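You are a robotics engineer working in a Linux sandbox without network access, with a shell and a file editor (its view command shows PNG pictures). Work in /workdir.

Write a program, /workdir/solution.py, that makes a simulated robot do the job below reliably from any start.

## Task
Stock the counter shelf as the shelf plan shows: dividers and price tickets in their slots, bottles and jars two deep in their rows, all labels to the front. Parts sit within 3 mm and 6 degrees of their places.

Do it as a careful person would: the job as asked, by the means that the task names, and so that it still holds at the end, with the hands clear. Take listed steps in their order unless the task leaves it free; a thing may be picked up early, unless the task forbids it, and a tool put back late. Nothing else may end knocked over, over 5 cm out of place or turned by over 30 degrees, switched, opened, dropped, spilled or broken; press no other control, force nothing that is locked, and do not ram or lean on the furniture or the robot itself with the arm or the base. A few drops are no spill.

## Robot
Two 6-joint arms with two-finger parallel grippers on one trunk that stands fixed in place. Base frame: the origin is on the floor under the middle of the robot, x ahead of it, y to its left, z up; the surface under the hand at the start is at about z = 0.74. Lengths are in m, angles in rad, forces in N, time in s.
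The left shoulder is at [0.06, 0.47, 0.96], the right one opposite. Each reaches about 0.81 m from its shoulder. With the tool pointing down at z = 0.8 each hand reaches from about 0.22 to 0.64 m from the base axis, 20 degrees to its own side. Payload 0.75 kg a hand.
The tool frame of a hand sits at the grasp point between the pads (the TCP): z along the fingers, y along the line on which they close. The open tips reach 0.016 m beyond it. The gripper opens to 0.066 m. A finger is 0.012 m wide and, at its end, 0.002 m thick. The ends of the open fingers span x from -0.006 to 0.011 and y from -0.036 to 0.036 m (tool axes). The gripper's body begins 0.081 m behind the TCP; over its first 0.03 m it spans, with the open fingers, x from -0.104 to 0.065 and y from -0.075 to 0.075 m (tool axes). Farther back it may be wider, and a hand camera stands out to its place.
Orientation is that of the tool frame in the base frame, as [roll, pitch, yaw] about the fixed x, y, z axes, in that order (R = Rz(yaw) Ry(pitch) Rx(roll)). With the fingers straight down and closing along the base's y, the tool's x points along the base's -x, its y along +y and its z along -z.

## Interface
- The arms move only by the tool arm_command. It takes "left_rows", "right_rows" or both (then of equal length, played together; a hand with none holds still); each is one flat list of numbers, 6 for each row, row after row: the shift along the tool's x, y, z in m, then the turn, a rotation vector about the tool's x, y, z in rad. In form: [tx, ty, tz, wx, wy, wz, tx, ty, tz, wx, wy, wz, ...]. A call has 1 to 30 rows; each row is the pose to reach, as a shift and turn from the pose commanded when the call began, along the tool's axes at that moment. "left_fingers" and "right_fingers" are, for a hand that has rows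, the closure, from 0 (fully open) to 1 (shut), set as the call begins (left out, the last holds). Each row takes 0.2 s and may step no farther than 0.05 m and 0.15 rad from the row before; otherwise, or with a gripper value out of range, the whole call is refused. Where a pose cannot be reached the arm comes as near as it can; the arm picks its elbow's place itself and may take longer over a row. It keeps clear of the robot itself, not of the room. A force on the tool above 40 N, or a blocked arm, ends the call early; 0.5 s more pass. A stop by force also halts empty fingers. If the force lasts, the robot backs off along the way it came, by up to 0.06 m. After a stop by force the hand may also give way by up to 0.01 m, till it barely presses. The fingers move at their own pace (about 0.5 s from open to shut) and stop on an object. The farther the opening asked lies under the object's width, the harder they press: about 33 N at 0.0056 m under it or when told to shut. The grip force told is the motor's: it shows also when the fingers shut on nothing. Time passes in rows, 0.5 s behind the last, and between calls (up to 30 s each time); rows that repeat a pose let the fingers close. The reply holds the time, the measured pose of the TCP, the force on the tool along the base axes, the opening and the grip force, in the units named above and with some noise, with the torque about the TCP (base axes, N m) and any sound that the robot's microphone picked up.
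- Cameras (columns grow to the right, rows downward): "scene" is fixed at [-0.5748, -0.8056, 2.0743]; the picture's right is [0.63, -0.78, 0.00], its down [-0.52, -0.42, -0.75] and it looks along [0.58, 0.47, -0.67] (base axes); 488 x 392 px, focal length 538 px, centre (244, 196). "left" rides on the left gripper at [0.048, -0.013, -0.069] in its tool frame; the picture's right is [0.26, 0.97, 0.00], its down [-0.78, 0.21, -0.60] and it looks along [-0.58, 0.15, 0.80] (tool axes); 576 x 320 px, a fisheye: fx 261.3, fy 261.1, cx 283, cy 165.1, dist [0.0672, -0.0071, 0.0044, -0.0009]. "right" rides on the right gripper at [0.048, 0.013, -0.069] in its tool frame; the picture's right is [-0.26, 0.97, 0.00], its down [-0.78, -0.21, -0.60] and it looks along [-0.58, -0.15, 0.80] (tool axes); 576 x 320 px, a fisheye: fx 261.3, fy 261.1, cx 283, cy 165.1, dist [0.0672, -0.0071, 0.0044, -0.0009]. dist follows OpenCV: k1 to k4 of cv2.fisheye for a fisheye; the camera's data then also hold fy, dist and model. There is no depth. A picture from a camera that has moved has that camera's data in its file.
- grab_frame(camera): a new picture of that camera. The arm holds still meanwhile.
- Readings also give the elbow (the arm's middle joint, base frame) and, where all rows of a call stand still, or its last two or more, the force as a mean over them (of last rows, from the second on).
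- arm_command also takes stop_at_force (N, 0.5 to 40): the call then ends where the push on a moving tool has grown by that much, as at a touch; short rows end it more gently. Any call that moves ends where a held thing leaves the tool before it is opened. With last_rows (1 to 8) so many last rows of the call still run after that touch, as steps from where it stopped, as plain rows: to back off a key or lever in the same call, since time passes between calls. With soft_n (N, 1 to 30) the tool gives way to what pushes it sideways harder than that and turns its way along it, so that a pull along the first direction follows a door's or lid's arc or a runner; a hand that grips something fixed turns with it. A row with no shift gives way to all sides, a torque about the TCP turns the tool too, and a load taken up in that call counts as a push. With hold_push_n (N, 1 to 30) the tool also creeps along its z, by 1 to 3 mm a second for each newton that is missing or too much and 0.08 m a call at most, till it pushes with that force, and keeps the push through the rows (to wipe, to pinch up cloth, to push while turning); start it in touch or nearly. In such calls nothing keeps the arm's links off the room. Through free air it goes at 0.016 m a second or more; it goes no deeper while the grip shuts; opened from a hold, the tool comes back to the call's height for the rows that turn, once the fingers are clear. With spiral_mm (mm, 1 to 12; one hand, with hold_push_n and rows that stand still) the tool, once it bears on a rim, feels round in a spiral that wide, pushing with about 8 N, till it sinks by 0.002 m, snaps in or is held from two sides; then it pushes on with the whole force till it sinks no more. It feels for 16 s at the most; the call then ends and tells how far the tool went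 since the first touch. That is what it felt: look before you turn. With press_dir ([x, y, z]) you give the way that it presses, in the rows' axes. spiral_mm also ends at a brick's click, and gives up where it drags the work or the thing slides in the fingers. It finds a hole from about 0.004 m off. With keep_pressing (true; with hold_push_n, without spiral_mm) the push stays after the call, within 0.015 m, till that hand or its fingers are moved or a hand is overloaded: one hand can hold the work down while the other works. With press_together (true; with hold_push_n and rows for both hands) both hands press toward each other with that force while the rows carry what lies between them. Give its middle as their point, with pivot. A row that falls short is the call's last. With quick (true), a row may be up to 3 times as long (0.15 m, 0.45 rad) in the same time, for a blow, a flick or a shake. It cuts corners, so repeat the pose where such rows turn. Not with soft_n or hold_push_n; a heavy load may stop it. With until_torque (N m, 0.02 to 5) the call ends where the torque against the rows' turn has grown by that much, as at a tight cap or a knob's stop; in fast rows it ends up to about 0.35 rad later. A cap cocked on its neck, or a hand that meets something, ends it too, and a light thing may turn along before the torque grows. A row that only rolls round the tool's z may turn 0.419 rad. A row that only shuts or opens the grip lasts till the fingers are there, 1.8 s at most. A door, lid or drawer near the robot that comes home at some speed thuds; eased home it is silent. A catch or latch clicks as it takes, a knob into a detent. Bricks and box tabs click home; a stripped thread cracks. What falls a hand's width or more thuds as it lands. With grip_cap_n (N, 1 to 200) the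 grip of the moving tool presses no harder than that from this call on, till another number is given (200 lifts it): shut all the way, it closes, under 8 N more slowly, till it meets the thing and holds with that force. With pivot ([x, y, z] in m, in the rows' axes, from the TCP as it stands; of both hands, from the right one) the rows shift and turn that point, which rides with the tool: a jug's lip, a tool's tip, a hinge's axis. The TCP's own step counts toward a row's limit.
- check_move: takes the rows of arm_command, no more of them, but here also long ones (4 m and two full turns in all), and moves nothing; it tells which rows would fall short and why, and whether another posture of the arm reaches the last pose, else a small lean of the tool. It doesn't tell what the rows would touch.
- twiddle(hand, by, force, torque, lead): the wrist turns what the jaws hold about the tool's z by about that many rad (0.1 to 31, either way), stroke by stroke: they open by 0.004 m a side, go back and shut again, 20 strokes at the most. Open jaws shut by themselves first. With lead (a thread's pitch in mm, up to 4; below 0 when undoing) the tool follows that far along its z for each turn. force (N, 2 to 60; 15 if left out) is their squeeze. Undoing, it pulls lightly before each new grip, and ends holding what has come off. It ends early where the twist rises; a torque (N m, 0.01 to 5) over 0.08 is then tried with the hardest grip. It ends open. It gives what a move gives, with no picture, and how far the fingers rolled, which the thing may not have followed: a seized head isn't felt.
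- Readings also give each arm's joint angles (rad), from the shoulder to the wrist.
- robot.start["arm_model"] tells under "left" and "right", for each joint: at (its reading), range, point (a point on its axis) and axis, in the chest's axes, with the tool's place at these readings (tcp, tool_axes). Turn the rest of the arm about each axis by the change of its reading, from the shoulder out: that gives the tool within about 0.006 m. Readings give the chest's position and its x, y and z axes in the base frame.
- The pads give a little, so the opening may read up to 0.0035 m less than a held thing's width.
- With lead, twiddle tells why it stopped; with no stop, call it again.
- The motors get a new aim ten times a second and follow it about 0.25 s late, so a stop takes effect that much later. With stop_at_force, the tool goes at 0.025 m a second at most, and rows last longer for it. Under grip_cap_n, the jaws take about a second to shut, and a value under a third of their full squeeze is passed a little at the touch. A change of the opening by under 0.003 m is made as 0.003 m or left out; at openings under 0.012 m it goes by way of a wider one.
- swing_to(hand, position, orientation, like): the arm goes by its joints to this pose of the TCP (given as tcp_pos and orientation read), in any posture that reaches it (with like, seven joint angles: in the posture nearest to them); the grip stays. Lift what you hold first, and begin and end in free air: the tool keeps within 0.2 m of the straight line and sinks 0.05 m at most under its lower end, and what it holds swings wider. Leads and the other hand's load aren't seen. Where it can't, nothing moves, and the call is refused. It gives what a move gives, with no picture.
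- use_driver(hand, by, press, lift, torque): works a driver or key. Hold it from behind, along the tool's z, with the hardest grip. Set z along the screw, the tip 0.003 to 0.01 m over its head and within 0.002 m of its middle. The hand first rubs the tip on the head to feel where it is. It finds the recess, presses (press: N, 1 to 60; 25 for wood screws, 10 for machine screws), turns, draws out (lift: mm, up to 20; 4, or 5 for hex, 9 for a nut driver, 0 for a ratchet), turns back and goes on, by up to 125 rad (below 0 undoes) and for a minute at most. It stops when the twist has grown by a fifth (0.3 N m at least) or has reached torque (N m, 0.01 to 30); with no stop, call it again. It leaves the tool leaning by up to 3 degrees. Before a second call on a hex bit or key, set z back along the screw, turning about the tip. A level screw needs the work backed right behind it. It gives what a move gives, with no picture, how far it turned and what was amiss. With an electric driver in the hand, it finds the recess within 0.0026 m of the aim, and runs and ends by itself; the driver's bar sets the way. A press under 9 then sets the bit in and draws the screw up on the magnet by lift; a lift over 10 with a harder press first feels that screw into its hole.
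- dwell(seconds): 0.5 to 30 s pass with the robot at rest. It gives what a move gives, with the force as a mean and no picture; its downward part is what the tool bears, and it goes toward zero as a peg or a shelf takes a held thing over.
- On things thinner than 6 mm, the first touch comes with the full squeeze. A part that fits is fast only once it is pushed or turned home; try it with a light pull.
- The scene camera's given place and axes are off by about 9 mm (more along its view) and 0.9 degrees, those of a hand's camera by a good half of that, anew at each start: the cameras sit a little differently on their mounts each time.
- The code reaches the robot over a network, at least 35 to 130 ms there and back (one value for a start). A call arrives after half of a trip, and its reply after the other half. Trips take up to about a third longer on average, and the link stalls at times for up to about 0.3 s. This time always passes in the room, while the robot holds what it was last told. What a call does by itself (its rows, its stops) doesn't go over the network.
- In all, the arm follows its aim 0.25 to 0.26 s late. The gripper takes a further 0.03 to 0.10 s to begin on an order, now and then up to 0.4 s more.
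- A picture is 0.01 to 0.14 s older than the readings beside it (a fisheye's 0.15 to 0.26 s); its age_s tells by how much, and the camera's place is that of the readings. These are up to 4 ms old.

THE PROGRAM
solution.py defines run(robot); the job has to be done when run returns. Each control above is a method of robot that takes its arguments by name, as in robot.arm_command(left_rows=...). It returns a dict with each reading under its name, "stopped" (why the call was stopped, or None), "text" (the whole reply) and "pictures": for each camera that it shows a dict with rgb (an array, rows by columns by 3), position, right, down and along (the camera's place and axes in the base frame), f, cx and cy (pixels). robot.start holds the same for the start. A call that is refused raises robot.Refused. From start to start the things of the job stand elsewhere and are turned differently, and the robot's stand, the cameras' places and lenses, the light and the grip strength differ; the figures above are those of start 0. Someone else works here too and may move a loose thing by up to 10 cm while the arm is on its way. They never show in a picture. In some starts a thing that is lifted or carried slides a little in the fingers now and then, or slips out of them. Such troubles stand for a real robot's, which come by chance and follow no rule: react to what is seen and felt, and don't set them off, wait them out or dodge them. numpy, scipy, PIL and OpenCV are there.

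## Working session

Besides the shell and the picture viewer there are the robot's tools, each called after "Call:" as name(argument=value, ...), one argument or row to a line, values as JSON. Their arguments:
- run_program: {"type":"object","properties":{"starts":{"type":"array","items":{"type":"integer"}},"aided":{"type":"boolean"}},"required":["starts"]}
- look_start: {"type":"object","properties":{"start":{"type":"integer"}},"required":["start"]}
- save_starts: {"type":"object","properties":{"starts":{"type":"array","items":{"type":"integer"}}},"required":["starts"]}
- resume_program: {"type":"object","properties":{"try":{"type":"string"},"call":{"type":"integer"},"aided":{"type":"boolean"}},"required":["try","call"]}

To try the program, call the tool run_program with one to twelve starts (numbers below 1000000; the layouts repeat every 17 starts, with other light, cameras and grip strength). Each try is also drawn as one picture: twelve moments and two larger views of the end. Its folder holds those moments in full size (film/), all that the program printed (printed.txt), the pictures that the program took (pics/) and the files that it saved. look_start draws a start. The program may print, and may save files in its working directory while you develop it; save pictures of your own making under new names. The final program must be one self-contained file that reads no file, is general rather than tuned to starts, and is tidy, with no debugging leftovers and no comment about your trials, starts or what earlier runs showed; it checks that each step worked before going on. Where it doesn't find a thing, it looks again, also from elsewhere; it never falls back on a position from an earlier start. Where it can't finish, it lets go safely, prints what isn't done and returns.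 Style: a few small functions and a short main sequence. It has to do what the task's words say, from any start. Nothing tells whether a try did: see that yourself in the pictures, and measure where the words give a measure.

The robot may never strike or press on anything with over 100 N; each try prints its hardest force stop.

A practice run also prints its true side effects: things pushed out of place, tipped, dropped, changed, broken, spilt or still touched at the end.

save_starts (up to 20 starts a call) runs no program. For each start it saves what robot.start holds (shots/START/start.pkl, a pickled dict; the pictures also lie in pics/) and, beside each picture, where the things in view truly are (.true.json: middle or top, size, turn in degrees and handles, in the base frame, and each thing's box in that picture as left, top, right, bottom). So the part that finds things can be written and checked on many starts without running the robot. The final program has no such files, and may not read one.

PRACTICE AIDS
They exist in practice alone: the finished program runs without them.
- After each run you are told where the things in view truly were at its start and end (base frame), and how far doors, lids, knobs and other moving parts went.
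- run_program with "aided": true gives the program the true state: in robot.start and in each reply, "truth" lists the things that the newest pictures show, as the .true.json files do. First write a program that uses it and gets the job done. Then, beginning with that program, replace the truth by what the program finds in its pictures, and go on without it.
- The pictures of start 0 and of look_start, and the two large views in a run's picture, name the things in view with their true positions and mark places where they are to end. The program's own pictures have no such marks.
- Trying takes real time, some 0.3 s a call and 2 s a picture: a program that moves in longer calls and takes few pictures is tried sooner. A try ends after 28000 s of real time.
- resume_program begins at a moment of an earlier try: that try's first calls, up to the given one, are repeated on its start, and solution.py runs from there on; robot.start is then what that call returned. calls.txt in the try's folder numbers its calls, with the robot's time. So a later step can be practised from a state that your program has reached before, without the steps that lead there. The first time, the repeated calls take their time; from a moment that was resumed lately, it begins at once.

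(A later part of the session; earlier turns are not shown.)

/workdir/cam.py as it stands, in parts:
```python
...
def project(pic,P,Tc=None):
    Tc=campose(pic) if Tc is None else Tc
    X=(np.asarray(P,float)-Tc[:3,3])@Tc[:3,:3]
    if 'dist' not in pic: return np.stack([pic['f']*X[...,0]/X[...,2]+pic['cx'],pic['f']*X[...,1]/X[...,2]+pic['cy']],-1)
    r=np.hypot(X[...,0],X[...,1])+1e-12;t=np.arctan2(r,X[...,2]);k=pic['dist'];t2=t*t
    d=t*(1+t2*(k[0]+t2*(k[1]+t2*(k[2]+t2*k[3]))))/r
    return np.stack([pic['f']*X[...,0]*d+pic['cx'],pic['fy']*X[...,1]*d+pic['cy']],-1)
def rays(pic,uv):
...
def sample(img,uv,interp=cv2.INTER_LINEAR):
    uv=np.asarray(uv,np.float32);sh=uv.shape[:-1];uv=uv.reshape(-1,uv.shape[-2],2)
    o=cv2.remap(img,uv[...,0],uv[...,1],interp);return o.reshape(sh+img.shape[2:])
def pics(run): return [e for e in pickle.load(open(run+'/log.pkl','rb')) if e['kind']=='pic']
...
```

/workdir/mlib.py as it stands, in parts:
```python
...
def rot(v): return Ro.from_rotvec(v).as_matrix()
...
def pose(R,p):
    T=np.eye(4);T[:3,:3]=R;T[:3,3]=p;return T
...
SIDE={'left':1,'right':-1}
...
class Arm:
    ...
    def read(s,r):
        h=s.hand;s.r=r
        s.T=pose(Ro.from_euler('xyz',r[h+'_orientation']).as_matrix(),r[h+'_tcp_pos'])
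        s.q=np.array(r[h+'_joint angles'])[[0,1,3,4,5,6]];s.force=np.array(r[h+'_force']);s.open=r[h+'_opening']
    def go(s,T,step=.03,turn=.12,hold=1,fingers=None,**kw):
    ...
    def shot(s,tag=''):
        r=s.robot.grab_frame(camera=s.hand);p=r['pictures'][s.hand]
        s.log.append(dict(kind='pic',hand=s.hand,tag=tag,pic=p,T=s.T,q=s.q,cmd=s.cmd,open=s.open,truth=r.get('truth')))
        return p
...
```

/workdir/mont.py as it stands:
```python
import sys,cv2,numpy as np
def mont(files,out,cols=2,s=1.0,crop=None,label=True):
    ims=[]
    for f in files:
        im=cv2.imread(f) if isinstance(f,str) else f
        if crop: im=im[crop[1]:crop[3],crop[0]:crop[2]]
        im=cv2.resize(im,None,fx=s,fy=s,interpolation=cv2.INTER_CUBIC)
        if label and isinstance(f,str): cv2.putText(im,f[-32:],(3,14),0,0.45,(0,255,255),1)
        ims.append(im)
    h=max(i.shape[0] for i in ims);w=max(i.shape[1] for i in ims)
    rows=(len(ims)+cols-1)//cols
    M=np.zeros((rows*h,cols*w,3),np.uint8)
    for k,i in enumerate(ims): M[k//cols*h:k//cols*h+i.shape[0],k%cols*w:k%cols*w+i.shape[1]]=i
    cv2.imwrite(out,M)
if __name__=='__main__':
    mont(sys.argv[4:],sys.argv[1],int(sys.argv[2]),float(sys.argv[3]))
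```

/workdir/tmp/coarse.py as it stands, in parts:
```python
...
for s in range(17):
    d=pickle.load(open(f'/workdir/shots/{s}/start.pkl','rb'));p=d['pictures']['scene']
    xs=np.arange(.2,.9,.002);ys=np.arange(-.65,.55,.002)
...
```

View /workdir/tmp/a.png

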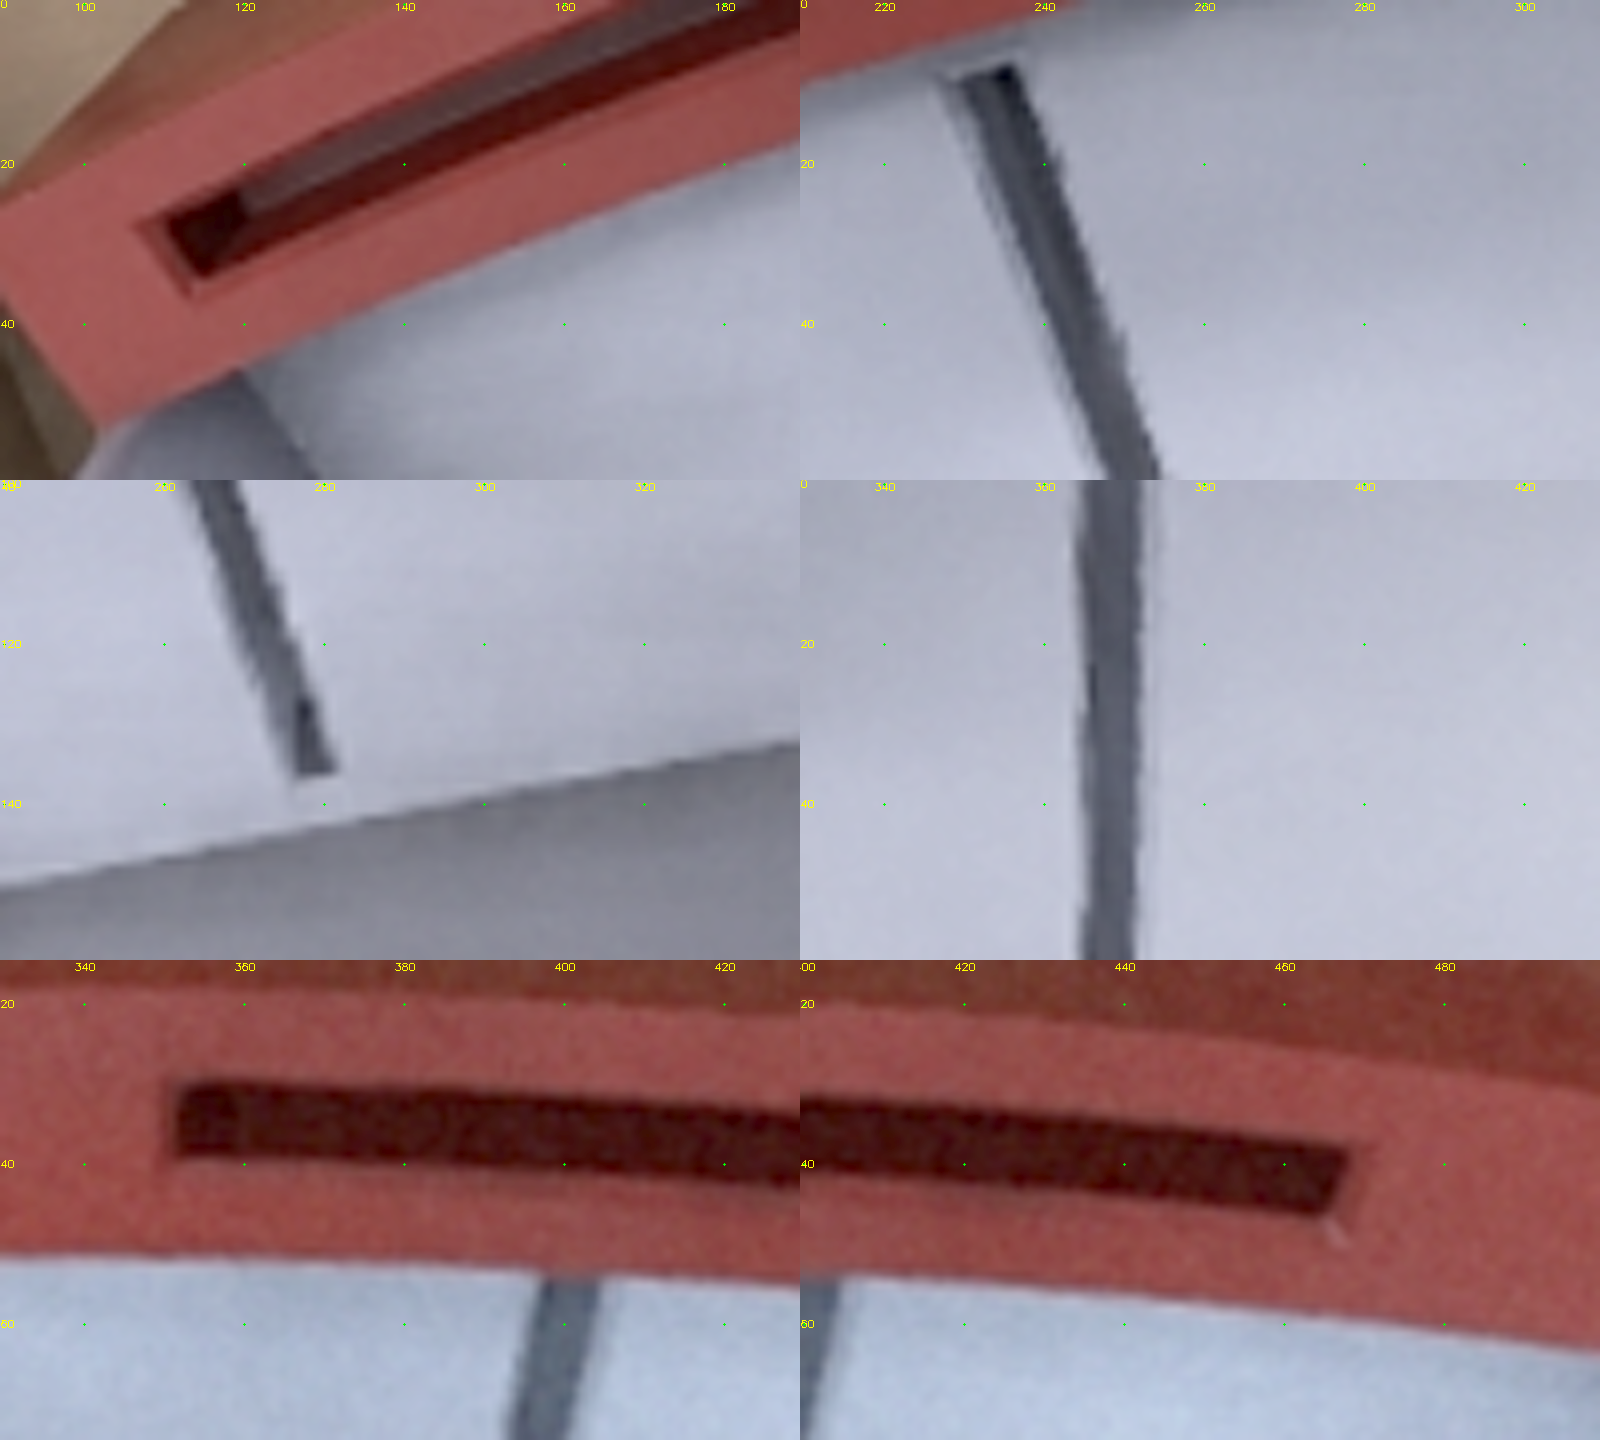

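View /workdir/tmp/b.png

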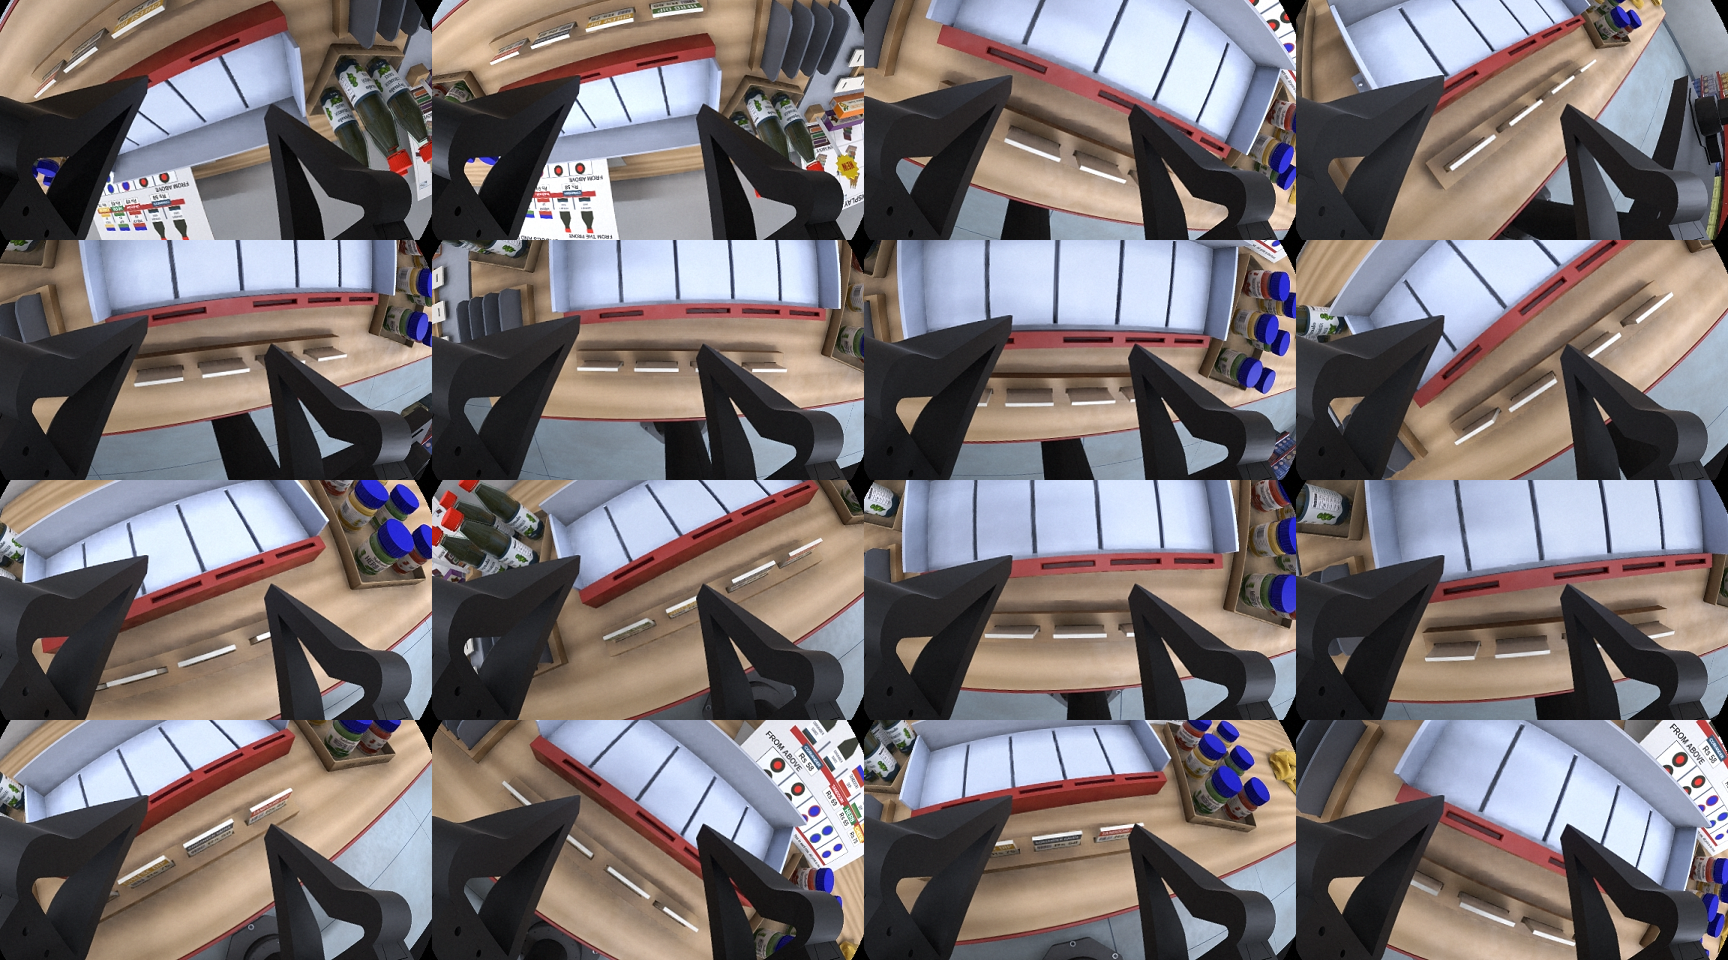

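```bash
cd /workdir; cat > vis.py <<'E'
from cam import *
from scipy.optimize import least_squares
from scipy.ndimage import gaussian_filter1d
def apply(T,P): return np.asarray(P,float)@T[:3,:3].T+T[:3,3]
def nudge(T,x): return T@pose(rot(x[3:6]),x[:3])
def line(a,b,step):
    a,b=np.array(a,float),np.array(b,float);L=np.linalg.norm(b-a);n=max(1,int(round(L/step)))
    return a+np.outer((np.arange(n)+.5)/n,b-a),np.tile((b-a)/L,(n,1))
def profiles(pic,uv,nrm,reach,along=1.5):
    s=np.arange(-reach-2,reach+2.01,.5);tan=nrm[:,::-1]*[1,-1]
    g=uv[:,None,None]+s[None,None,:,None]*nrm[:,None,None]+np.array([-along,0,along])[None,:,None,None]*tan[:,None,None]
    img=pic.setdefault('f32',pic['rgb'].astype(np.float32))
    return s,sample(img,g.reshape(len(uv),-1,2)).reshape(len(uv),3,len(s),3).mean(1)
def peak(s,g,reach):
    g=np.where(abs(s)<=reach+.5,g,-1e9);w=g*np.exp(-.15*(s/reach)**2)
    k=np.argmax(w,1);i=np.arange(len(g));a,b,c=g[i,k-1],g[i,k],g[i,k+1]
    ok=(a>-1e8)&(c>-1e8)&(b>=a)&(b>=c)
    return s[k]+.25*(a-c)/np.minimum(a-2*b+c,-1e-6)*ok,b*ok,k
def nominal_mount(hand):
    s=SIDE[hand];z=np.array([-.5767,.1527*s,.8025]);x=np.array([.256*s,.9667,0]);z/=np.linalg.norm(z);x-=z*(x@z);x/=np.linalg.norm(x)
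    return pose(np.c_[x,np.cross(z,x),z],[.048,-.0128*s,-.0697])
def inside(pic,uv,m=3):
    return (uv[:,0]>m)&(uv[:,0]<575-m)&(uv[:,1]>m)&(uv[:,1]<319-m)&(np.hypot(uv[:,0]-pic['cx'],uv[:,1]-pic['cy'])<298-m)
E
cat > tmp/fing.py <<'E'
import sys;sys.path.insert(0,'/workdir')
from vis import *
from mont import mont
from scipy.sparse import lil_matrix
D=[]
for s in range(17):
    d=pickle.load(open(f'/workdir/shots/{s}/start.pkl','rb'))
    for h in SIDE: D.append((s,h,d['pictures'][h],d[h+'_opening']))
for s in (0,2,3,11):
    for e in pics(f'/workdir/runs/005_start{s}'):
        if e['tag']=='fingers': D.append((s,e['hand'],e['pic'],e['open']))
keys=sorted({(s,h) for s,h,_,_ in D})
# initial guess by triangulation on start 3 right
p=[e['pic'] for e in pics('/workdir/runs/005_start3') if e['tag']=='fingers'][5];M=nominal_mount('right')
def onplane(uv,ax,val):
    r=M[:3,:3]@rays(p,np.array(uv,float));return M[:3,3]+r*(val-M[ax,3])/r[ax]
for n,uv,y in[('A',(366,107),.034),('B',(368,131),.033),('C',(454,319),.033),('A',(199,147),-.034),('B',(208,165),-.033),('C',(187,319),-.033)]: print(n,onplane(uv,1,y),onplane(uv,2,.016))
V0=np.array([[.010,.001,.016],[-.0005,0,.016],[-.022,0,-.03],[.026,.016,-.02]])
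def model(V,op):
    P=[];Dd=[];S=[]
    for sg in(1,-1):
        W=(V+[0,op/2,0])*[1,sg,1]
        for a,b,f0,f1,n in[(3,0,.25,.95,14),(0,1,.2,.8,4),(1,2,.06,.9,14)]:
            if op<.02 and a!=3: continue
            if op<.05 and a==1: f1=.4
            t=np.linspace(f0,f1,n)[:,None];P.append(W[a]+t*(W[b]-W[a]));Dd.append(np.tile((W[b]-W[a])*sg,(n,1)))
    return np.vstack(P),np.vstack(Dd)
def meas(pic,V,op,T,reach):
    P,Dd=model(V,op);uv=project(pic,P,T);t=project(pic,P+1e-2*Dd,T)-uv;t/=np.linalg.norm(t,axis=1)[:,None];n=t[:,::-1]*[-1,1]
    s,pr=profiles(pic,uv,n,reach);v=gaussian_filter1d(pr.max(2),1.2,axis=1);g=np.gradient(v,axis=1)
    if reach>3: g=g/(v+20)*100*(np.roll(v,6,1)<np.percentile(pic['rgb'].max(2),45)*.6)
    o,b,k=peak(s,g,reach)
    return uv+o[:,None]*n,n,(b>3)&inside(pic,uv)
X={k:np.zeros(6) for k in keys};V=V0.copy()
free=[(0,0),(0,1),(1,0),(1,1),(1,2),(2,0),(2,1),(3,0),(3,1)]
for it,reach in enumerate([28,20,12,8,5,3,2,2]):
    Ms=[meas(p,V,op,nudge(nominal_mount(h),X[s,h]),reach) for s,h,p,op in D]
    def unpack(x):
        W=V.copy()
        for j,f in enumerate(free): W[f]=x[j]
        return W,{k:x[9+6*i:15+6*i] for i,k in enumerate(keys)}
    def res(x):
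        W,Y=unpack(x);r=[]
        for (s,h,p,op),(uv,n,ok) in zip(D,Ms):
            r.append(((project(p,model(W,op)[0],nudge(nominal_mount(h),Y[s,h]))-uv)*n).sum(1)*ok/max(.3,reach/8))
        for k in keys: r.append(Y[k]/([.004]*3+[.007]*3)*.5)
        return np.concatenate(r)
    x0=np.r_[[V[f] for f in free],np.concatenate([X[k] for k in keys])]
    S=lil_matrix((len(res(x0)),len(x0)));o=0
    for (s,h,p,op),m in zip(D,Ms):
        i=keys.index((s,h));S[o:o+len(m[0]),:9]=1;S[o:o+len(m[0]),9+6*i:15+6*i]=1;o+=len(m[0])
    for i in range(len(keys)): S[o+6*i:o+6*i+6,9+6*i:15+6*i]=1
    sol=least_squares(res,x0,loss='cauchy',jac_sparsity=S,x_scale=.003,max_nfev=25);V,X=unpack(sol.x)
    print(reach,np.median(abs(sol.fun[:o][sol.fun[:o]!=0])),(V*1000).round(2).tolist())
A=np.array([X[k] for k in keys]);print(A.mean(0)*1e3,A.std(0)*1e3)
ims=[]
for j in (0,3,14,15,34,35,36,52,53):
    s,h,p,op=D[j];im=cv2.resize(p['rgb'][...,::-1],None,fx=2,fy=2)
    for u,ok in zip(project(p,model(V,op)[0],nudge(nominal_mount(h),X[s,h])),Ms[j][2]): cv2.circle(im,tuple(np.int32(u*2+.5)),2,(0,255,0) if ok else (0,0,255),-1)
    ims.append(im)
mont(ims,'/workdir/tmp/a.png',3,.55);pickle.dump((V,X),open('/workdir/tmp/mounts.pkl','wb'))
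E
time python3 tmp/fing.py
```

```text
A [0.0005 0.034  0.0231] [0.0041 0.0324 0.016 ]
B [-0.0083  0.033   0.0194] [-0.0062  0.0322  0.016 ]
C [-0.0076  0.033  -0.0553] [-0.2833  0.1332  0.016 ]
A [ 0.0034 -0.034   0.0166] [ 0.0037 -0.0336  0.016 ]
B [-0.0046 -0.033   0.0146] [-0.0055 -0.0338  0.016 ]
C [-0.017  -0.033  -0.0437] [-0.1665 -0.1383  0.016 ]
28 0.5081393934507932 [[8.83, 0.03, 16.0], [-1.0, -0.12, 16.52], [-21.3, 6.08, -30.0], [16.86, 15.71, -20.0]]
20 0.3788710235129851 [[9.1, 0.07, 16.0], [-0.74, -0.07, 16.43], [-20.67, 6.27, -30.0], [16.59, 15.84, -20.0]]
12 0.4901690068742781 [[9.07, 0.21, 16.0], [-0.44, -0.16, 16.26], [-20.04, 5.88, -30.0], [16.29, 16.16, -20.0]]
8 0.6066402668650088 [[9.1, 0.17, 16.0], [-0.36, -0.18, 16.04], [-19.18, 5.38, -30.0], [16.17, 16.4, -20.0]]
5 0.6755002064833011 [[9.15, 0.06, 16.0], [-0.33, -0.27, 15.75], [-18.27, 4.9, -30.0], [16.02, 16.65, -20.0]]
3 0.772108212590058 [[9.34, -0.13, 16.0], [-0.55, -0.4, 15.81], [-17.91, 4.53, -30.0], [16.13, 16.71, -20.0]]
2 0.736369525446025 [[9.36, -0.16, 16.0], [-0.69, -0.34, 15.89], [-17.72, 4.42, -30.0], [16.13, 16.7, -20.0]]
2 0.691691126524308 [[9.34, -0.19, 16.0], [-0.79, -0.3, 15.96], [-17.53, 4.32, -30.0], [16.13, 16.69, -20.0]]
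[ 0.8135 -0.0804  0.1262  0.0144  0.1061 -0.0271] [2.2739 2.6613 2.8416 0.2219 0.2624 0.2443]
real	0m40.038s
user	0m39.694s
sys	0m0.400s
```

View /workdir/tmp/a.png

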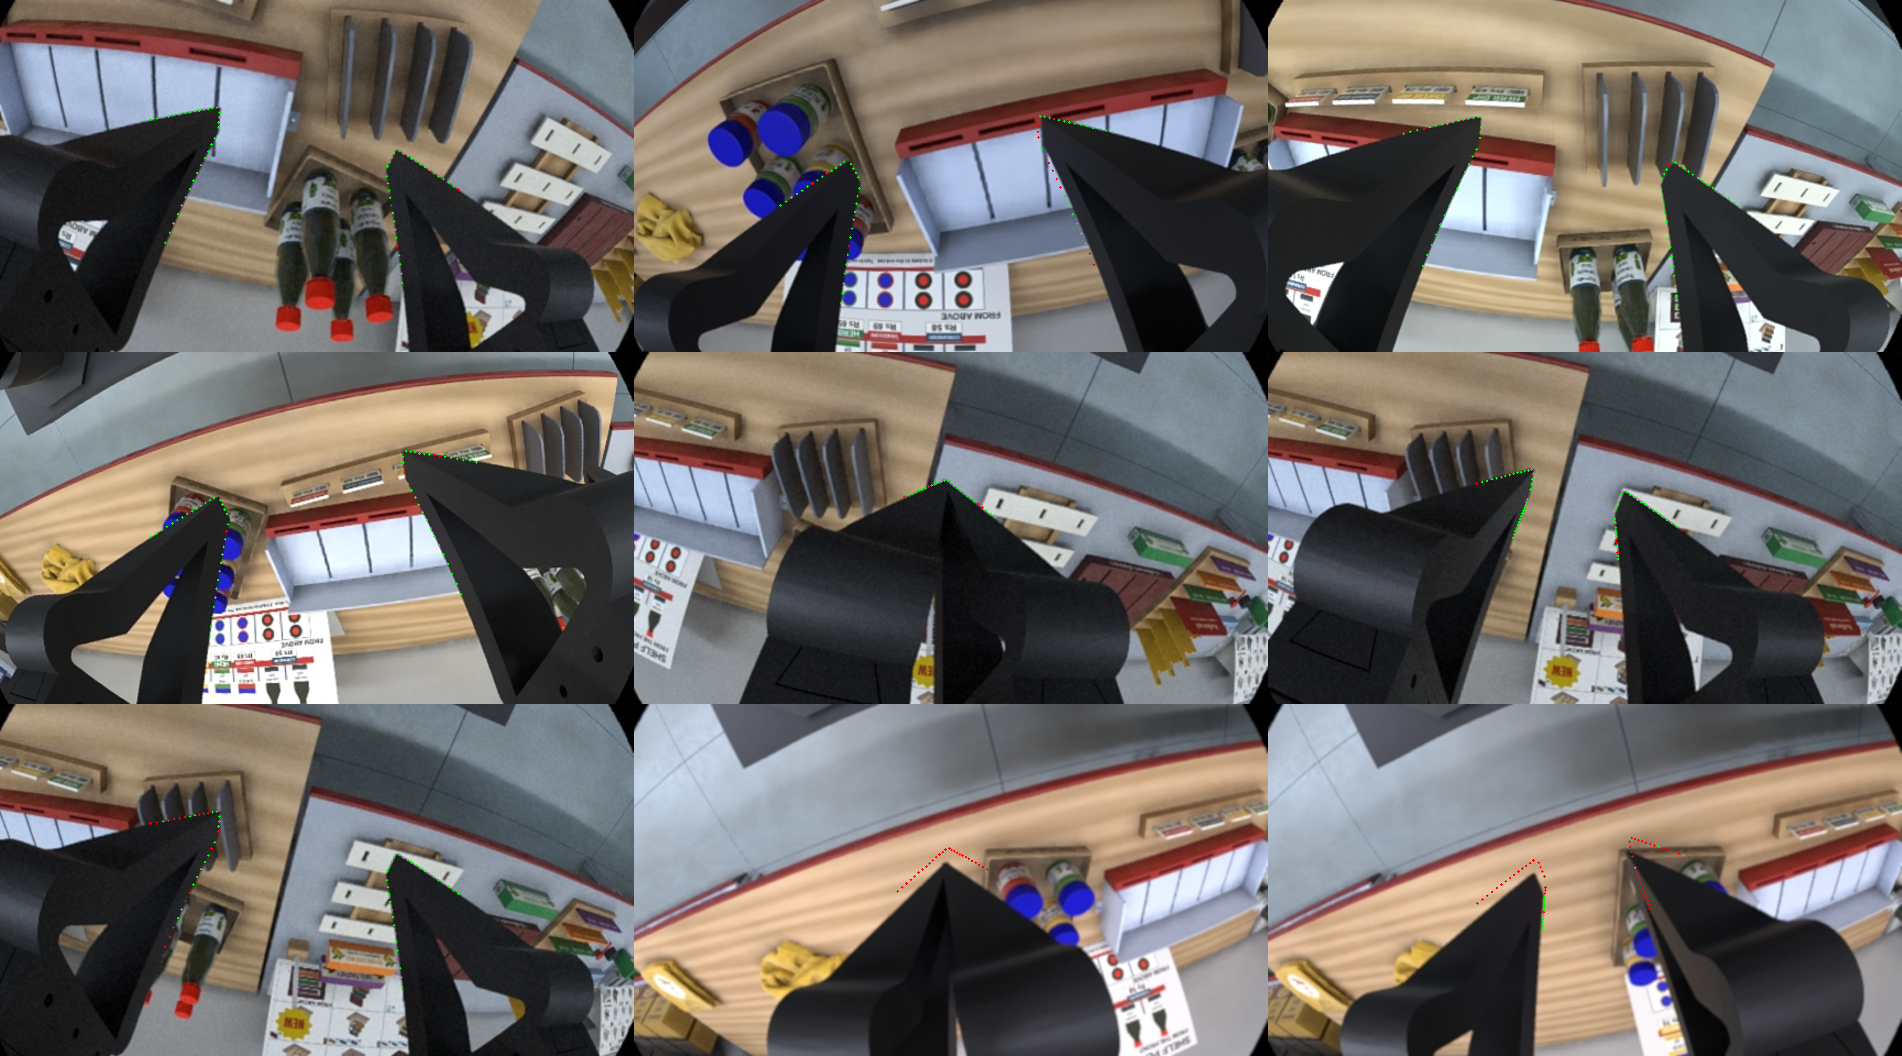

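```bash
cd /workdir; cat >> vis.py <<'E'
def jac(f,x,eps=1e-5):
    r=f(x);return r,np.stack([(f(x+eps*e)-r)/eps for e in np.eye(len(x))],1)
def bundle(blocks,g,gsig,Ls,lsig,iters=4,c=1.):
    "blocks: list of (key, f(g,l)) residuals in sigma units; priors towards g0 and 0"
    g0=g.copy();n=len(g);keys=list(Ls);m=len(lsig)
    for _ in range(iters):
        H=np.zeros((n+m*len(keys),)*2);b=np.zeros(len(H));allr=[]
        H[:n,:n]=np.diag(1/gsig**2);b[:n]=(g-g0)/gsig**2
        for i,k in enumerate(keys):
            s=np.arange(n+m*i,n+m*i+m);H[s,s]+=1/lsig**2;b[s]+=Ls[k]/lsig**2
        for k,f in blocks:
            r,J=jac(lambda x:f(x[:n],x[n:]),np.r_[g,Ls[k]]);w=1/(1+(r/c)**2);i=keys.index(k);s=np.r_[np.arange(n),np.arange(n+m*i,n+m*i+m)]
            H[np.ix_(s,s)]+=J.T@(J*w[:,None]);b[s]+=J.T@(w*r);allr.append(r)
        d=-np.linalg.solve(H,b);g=g+d[:n]
        for i,k in enumerate(keys): Ls[k]=Ls[k]+d[n+m*i:n+m*i+m]
    return g,Ls,allr,H
E
cat > tmp/fing.py <<'E'
import sys;sys.path.insert(0,'/workdir')
from vis import *
from mont import mont
D=[]
for s in range(17):
    d=pickle.load(open(f'/workdir/shots/{s}/start.pkl','rb'))
    for h in SIDE: D.append((s,h,d['pictures'][h],d[h+'_opening']))
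for s in (0,2,3,11):
    P=pics(f'/workdir/runs/005_start{s}')
    for e in P:
        if e['tag']=='fingers': D.append((s,e['hand'],e['pic'],e['open']))
    for h in SIDE:
        c=[e['pic'] for e in P if e['tag']=='cal' and e['hand']==h]
        if c: D.append((s,h,dict(c[0],rgb=np.mean([p['rgb'] for p in c],0).astype(np.uint8)),.0661))
keys=sorted({(s,h) for s,h,_,_ in D})
V0=np.array([[.009,.0,.016],[-.001,0,.016],[-.0175,0.004,-.03],[.016,.0167,-.02]])
def model(V,op):
    P=[];Dd=[];S=[]
    for sg in(1,-1):
        W=(V+[0,op/2,0])*[1,sg,1]
        for a,b,f0,f1,n in[(3,0,.0,.95,16),(0,1,.25,.75,4),(1,2,.06,1.,16)]:
            if op<.02 and a!=3: continue
            if op<.05 and a==1: f1=.4
            t=np.linspace(f0,f1,n)[:,None];P.append(W[a]+t*(W[b]-W[a]));Dd.append(np.tile((W[b]-W[a])*sg,(n,1)))
    return np.vstack(P),np.vstack(Dd)
def normals(pic,P,Dd,T):
    uv=project(pic,P,T);t=project(pic,P+1e-2*Dd,T)-uv;t/=np.linalg.norm(t,axis=1)[:,None];return uv,t[:,::-1]*[-1,1]
def meas(pic,V,op,T,reach):
    uv,n=normals(pic,*model(V,op),T)
    s,pr=profiles(pic,uv,n,reach);v=gaussian_filter1d(pr.mean(2),1.2,axis=1);g=np.gradient(v,axis=1)
    o,b,k=peak(s,g,reach)
    return uv+o[:,None]*n,n,(b>4)&inside(pic,uv)
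X={}
for s,h,p,op in D[:34]:
    uv,n=normals(p,*model(V0,op),nominal_mount(h));P=model(V0,op)[0];L=np.log(cv2.GaussianBlur(p['rgb'].max(2).astype(np.float32),(0,0),1.5)+15)
    G=np.stack(np.meshgrid(*[np.arange(-10,10.1,1)*1e-3]*3),-1).reshape(-1,3)
    U=project(p,P[None]-(G@nominal_mount(h)[:3,:3].T)[:,None],nominal_mount(h))
    sc=np.minimum(sample(L,U+2.5*n)-sample(L,U-2.5*n),.6).mean(1);X[s,h]=np.r_[G[sc.argmax()],0,0,0]
free=[(0,0),(0,1),(1,0),(1,1),(1,2),(2,0),(2,1),(3,0),(3,1)]
def mk(g):
    W=V0.copy()
    for j,f in enumerate(free): W[f]=g[j]
    return W
g=np.array([V0[f] for f in free])
for reach in [6,4,3,2,2]:
    B=[]
    for s,h,p,op in D:
        uv,n,ok=meas(p,mk(g),op,nudge(nominal_mount(h),X[s,h]),reach)
        B.append(((s,h),lambda g,l,p=p,op=op,h=h,uv=uv,n=n,ok=ok:(((project(p,model(mk(g),op)[0],nudge(nominal_mount(h),l))-uv)*n).sum(1)/.5)[ok]))
    g,X,r,H=bundle(B,g,np.full(9,.01),X,np.array([.003]*3+[.005]*3),c=reach/2)
    print(reach,np.median(abs(np.concatenate(r)))*.5,(mk(g)*1000).round(2).tolist())
A=np.array([X[k] for k in keys]);print(A.mean(0)*1e3,A.std(0)*1e3);print(np.array([np.median(abs(x))*.5 for x in r]).round(2))
ims=[];V=mk(g)
for j in (40,47,48,55,56,63,64,57,58):
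    s,h,p,op=D[j];im=cv2.resize(p['rgb'][...,::-1],None,fx=2,fy=2)
    for u in project(p,model(V,op)[0],nudge(nominal_mount(h),X[s,h])): cv2.circle(im,tuple(np.int32(u*2+.5)),2,(0,255,0),-1)
    ims.append(im)
mont(ims,'/workdir/tmp/a.png',3,.55);pickle.dump((V,X),open('/workdir/tmp/mounts.pkl','wb'))
E
time python3 tmp/fing.py
```

```text
6 0.13437363810787017 [[9.15, 0.02, 16.0], [-1.09, -0.13, 15.87], [-15.75, 3.48, -30.0], [16.48, 15.27, -20.0]]
4 0.11154320450839292 [[9.14, 0.02, 16.0], [-1.08, -0.12, 15.79], [-15.8, 3.51, -30.0], [16.47, 15.32, -20.0]]
3 0.10416311769722358 [[9.15, 0.03, 16.0], [-1.06, -0.12, 15.78], [-15.89, 3.56, -30.0], [16.46, 15.36, -20.0]]
2 0.09717389598947741 [[9.12, 0.05, 16.0], [-1.07, -0.11, 15.72], [-16.13, 3.69, -30.0], [16.41, 15.46, -20.0]]
2 0.09649618484268205 [[9.14, 0.03, 16.0], [-1.06, -0.12, 15.7], [-16.23, 3.74, -30.0], [16.4, 15.55, -20.0]]
[ 0.4528 -0.2763  0.9382  0.3697  1.8493  0.1218] [2.8106 2.7366 5.4015 4.424  3.98   5.9104]
[0.05 0.07 0.09 0.09 0.1  0.09 0.07 0.08 0.09 0.09 0.06 0.08 0.09 0.08 0.06 0.08 0.09 0.09 0.07 0.1  0.1  0.14 0.1  0.12 0.09 0.09 0.08 0.08 0.06 0.08 0.17
 0.08 0.1  0.1  0.32 0.24 0.07 0.08 0.32 0.15 0.09 0.56 0.27 0.09 0.11 0.15 0.38 0.28 0.07 0.57 0.13 0.08 0.06 0.05 0.21 0.12 0.08 0.27 0.33 0.13 0.11 0.13]Traceback (most recent call last):
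  File "/workdir/tmp/fing.py", line 55, in <module>
    s,h,p,op=D[j];im=cv2.resize(p['rgb'][...,::-1],None,fx=2,fy=2)
             ~^^^
IndexError: list index out of range

real	0m7.040s
user	0m7.014s
sys	0m0.320s
```

View /workdir/tmp/a.png

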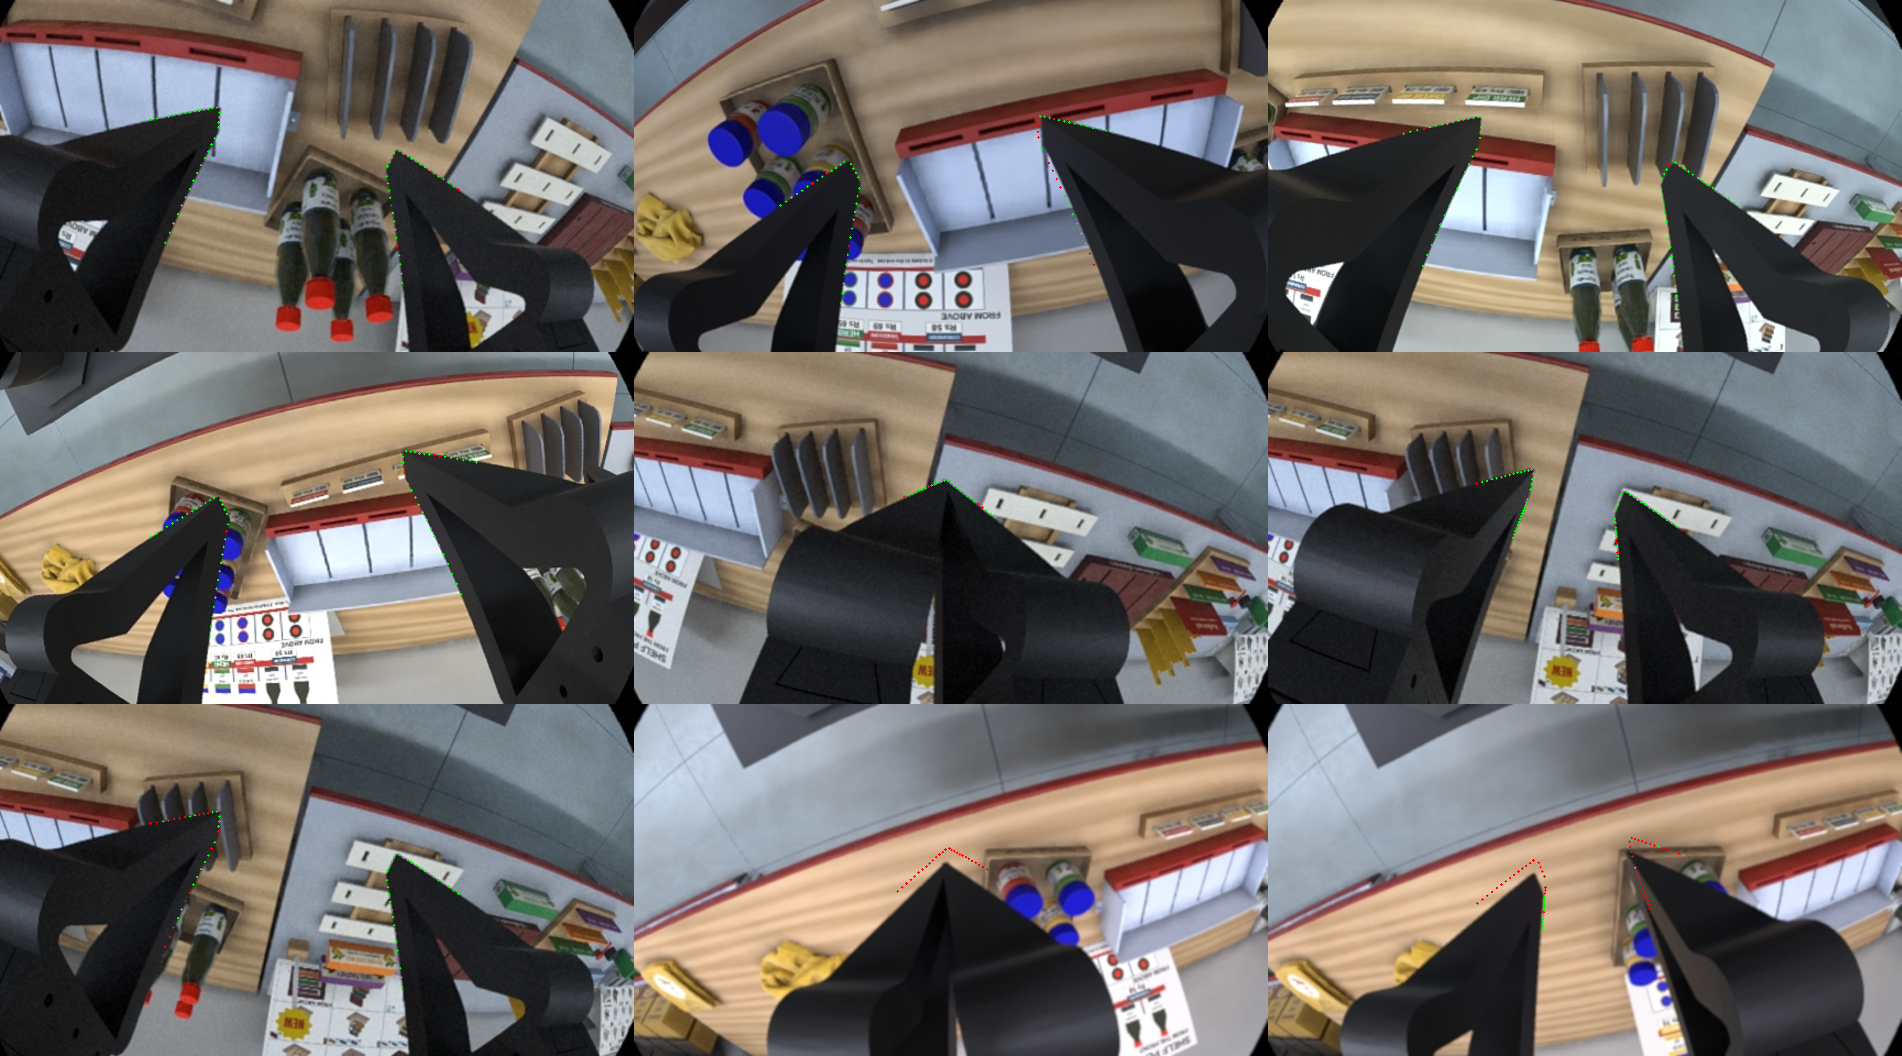

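```bash
cd /workdir; sed -i 's/(40,47,48,55,56,63,64,57,58)/(40,47,48,55,56,61,60,57,58)/' tmp/fing.py; python3 tmp/fing.py >/dev/null; cat > tmp/kn.py <<'E'
import sys;sys.path.insert(0,'/workdir')
from vis import *
V,X=pickle.load(open('/workdir/tmp/mounts.pkl','rb'))
p=[e['pic'] for e in pics('/workdir/runs/005_start3') if e['tag']=='fingers'][5];M=nudge(nominal_mount('right'),X[3,'right']);print(M)
for n,sg,a,b in[('outer top',1,(410,183),(575,141)),('inner top',1,(281,215),(468,172)),('outer top',-1,(125,233),(35,243)),('inner top',-1,(232,224),(108,240)),('outer mid',-1,(95,275),(9,275)),('inner mid',-1,(192,275),(47,275)),('concave',-1,(168,222),(66,238)),('concave',1,(385,184),(535,148))]:
    s=least_squares(lambda x:np.r_[project(p,x*[1,sg,1],M)-a,project(p,(x+[0,.033,0])*[1,sg,1],M)-b],[.02,.01,-.03]);print(n,s.x*1e3,s.fun)
E
python3 tmp/kn.py
```

```text
[[-0.2525 -0.7812 -0.5709  0.0521]
 [ 0.9676 -0.2089 -0.1421  0.0125]
 [-0.0083 -0.5883  0.8086 -0.0709]
 [ 0.      0.      0.      1.    ]]
outer top [ 26.7262  23.9941 -45.7071] [ 0.2625  1.1163 -0.4209 -1.3619]
inner top [ 21.1651   4.3189 -40.8667] [-0.1346 -0.7326  0.1933  0.7381]
outer top [ 26.228   23.2413 -44.4612] [-0.0323 -0.2405  0.0328  0.3279]
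inner top [ 18.2129   6.0869 -38.1825] [-0.0828 -0.5059  0.0718  0.6389]
outer mid [ 27.2786  23.995  -54.3395] [ 0.0024  1.2074  0.1246 -1.7373]
inner mid [ 27.3413   5.5047 -54.6417] [-0.0772 -1.0163 -0.0655  1.5093]
concave [ 22.6649  17.3886 -39.7678] [ 0.1114  0.709  -0.1148 -0.9308]
concave [ 20.7508  22.5836 -38.5794] [ 0.1819  0.81   -0.2594 -0.9202]
```

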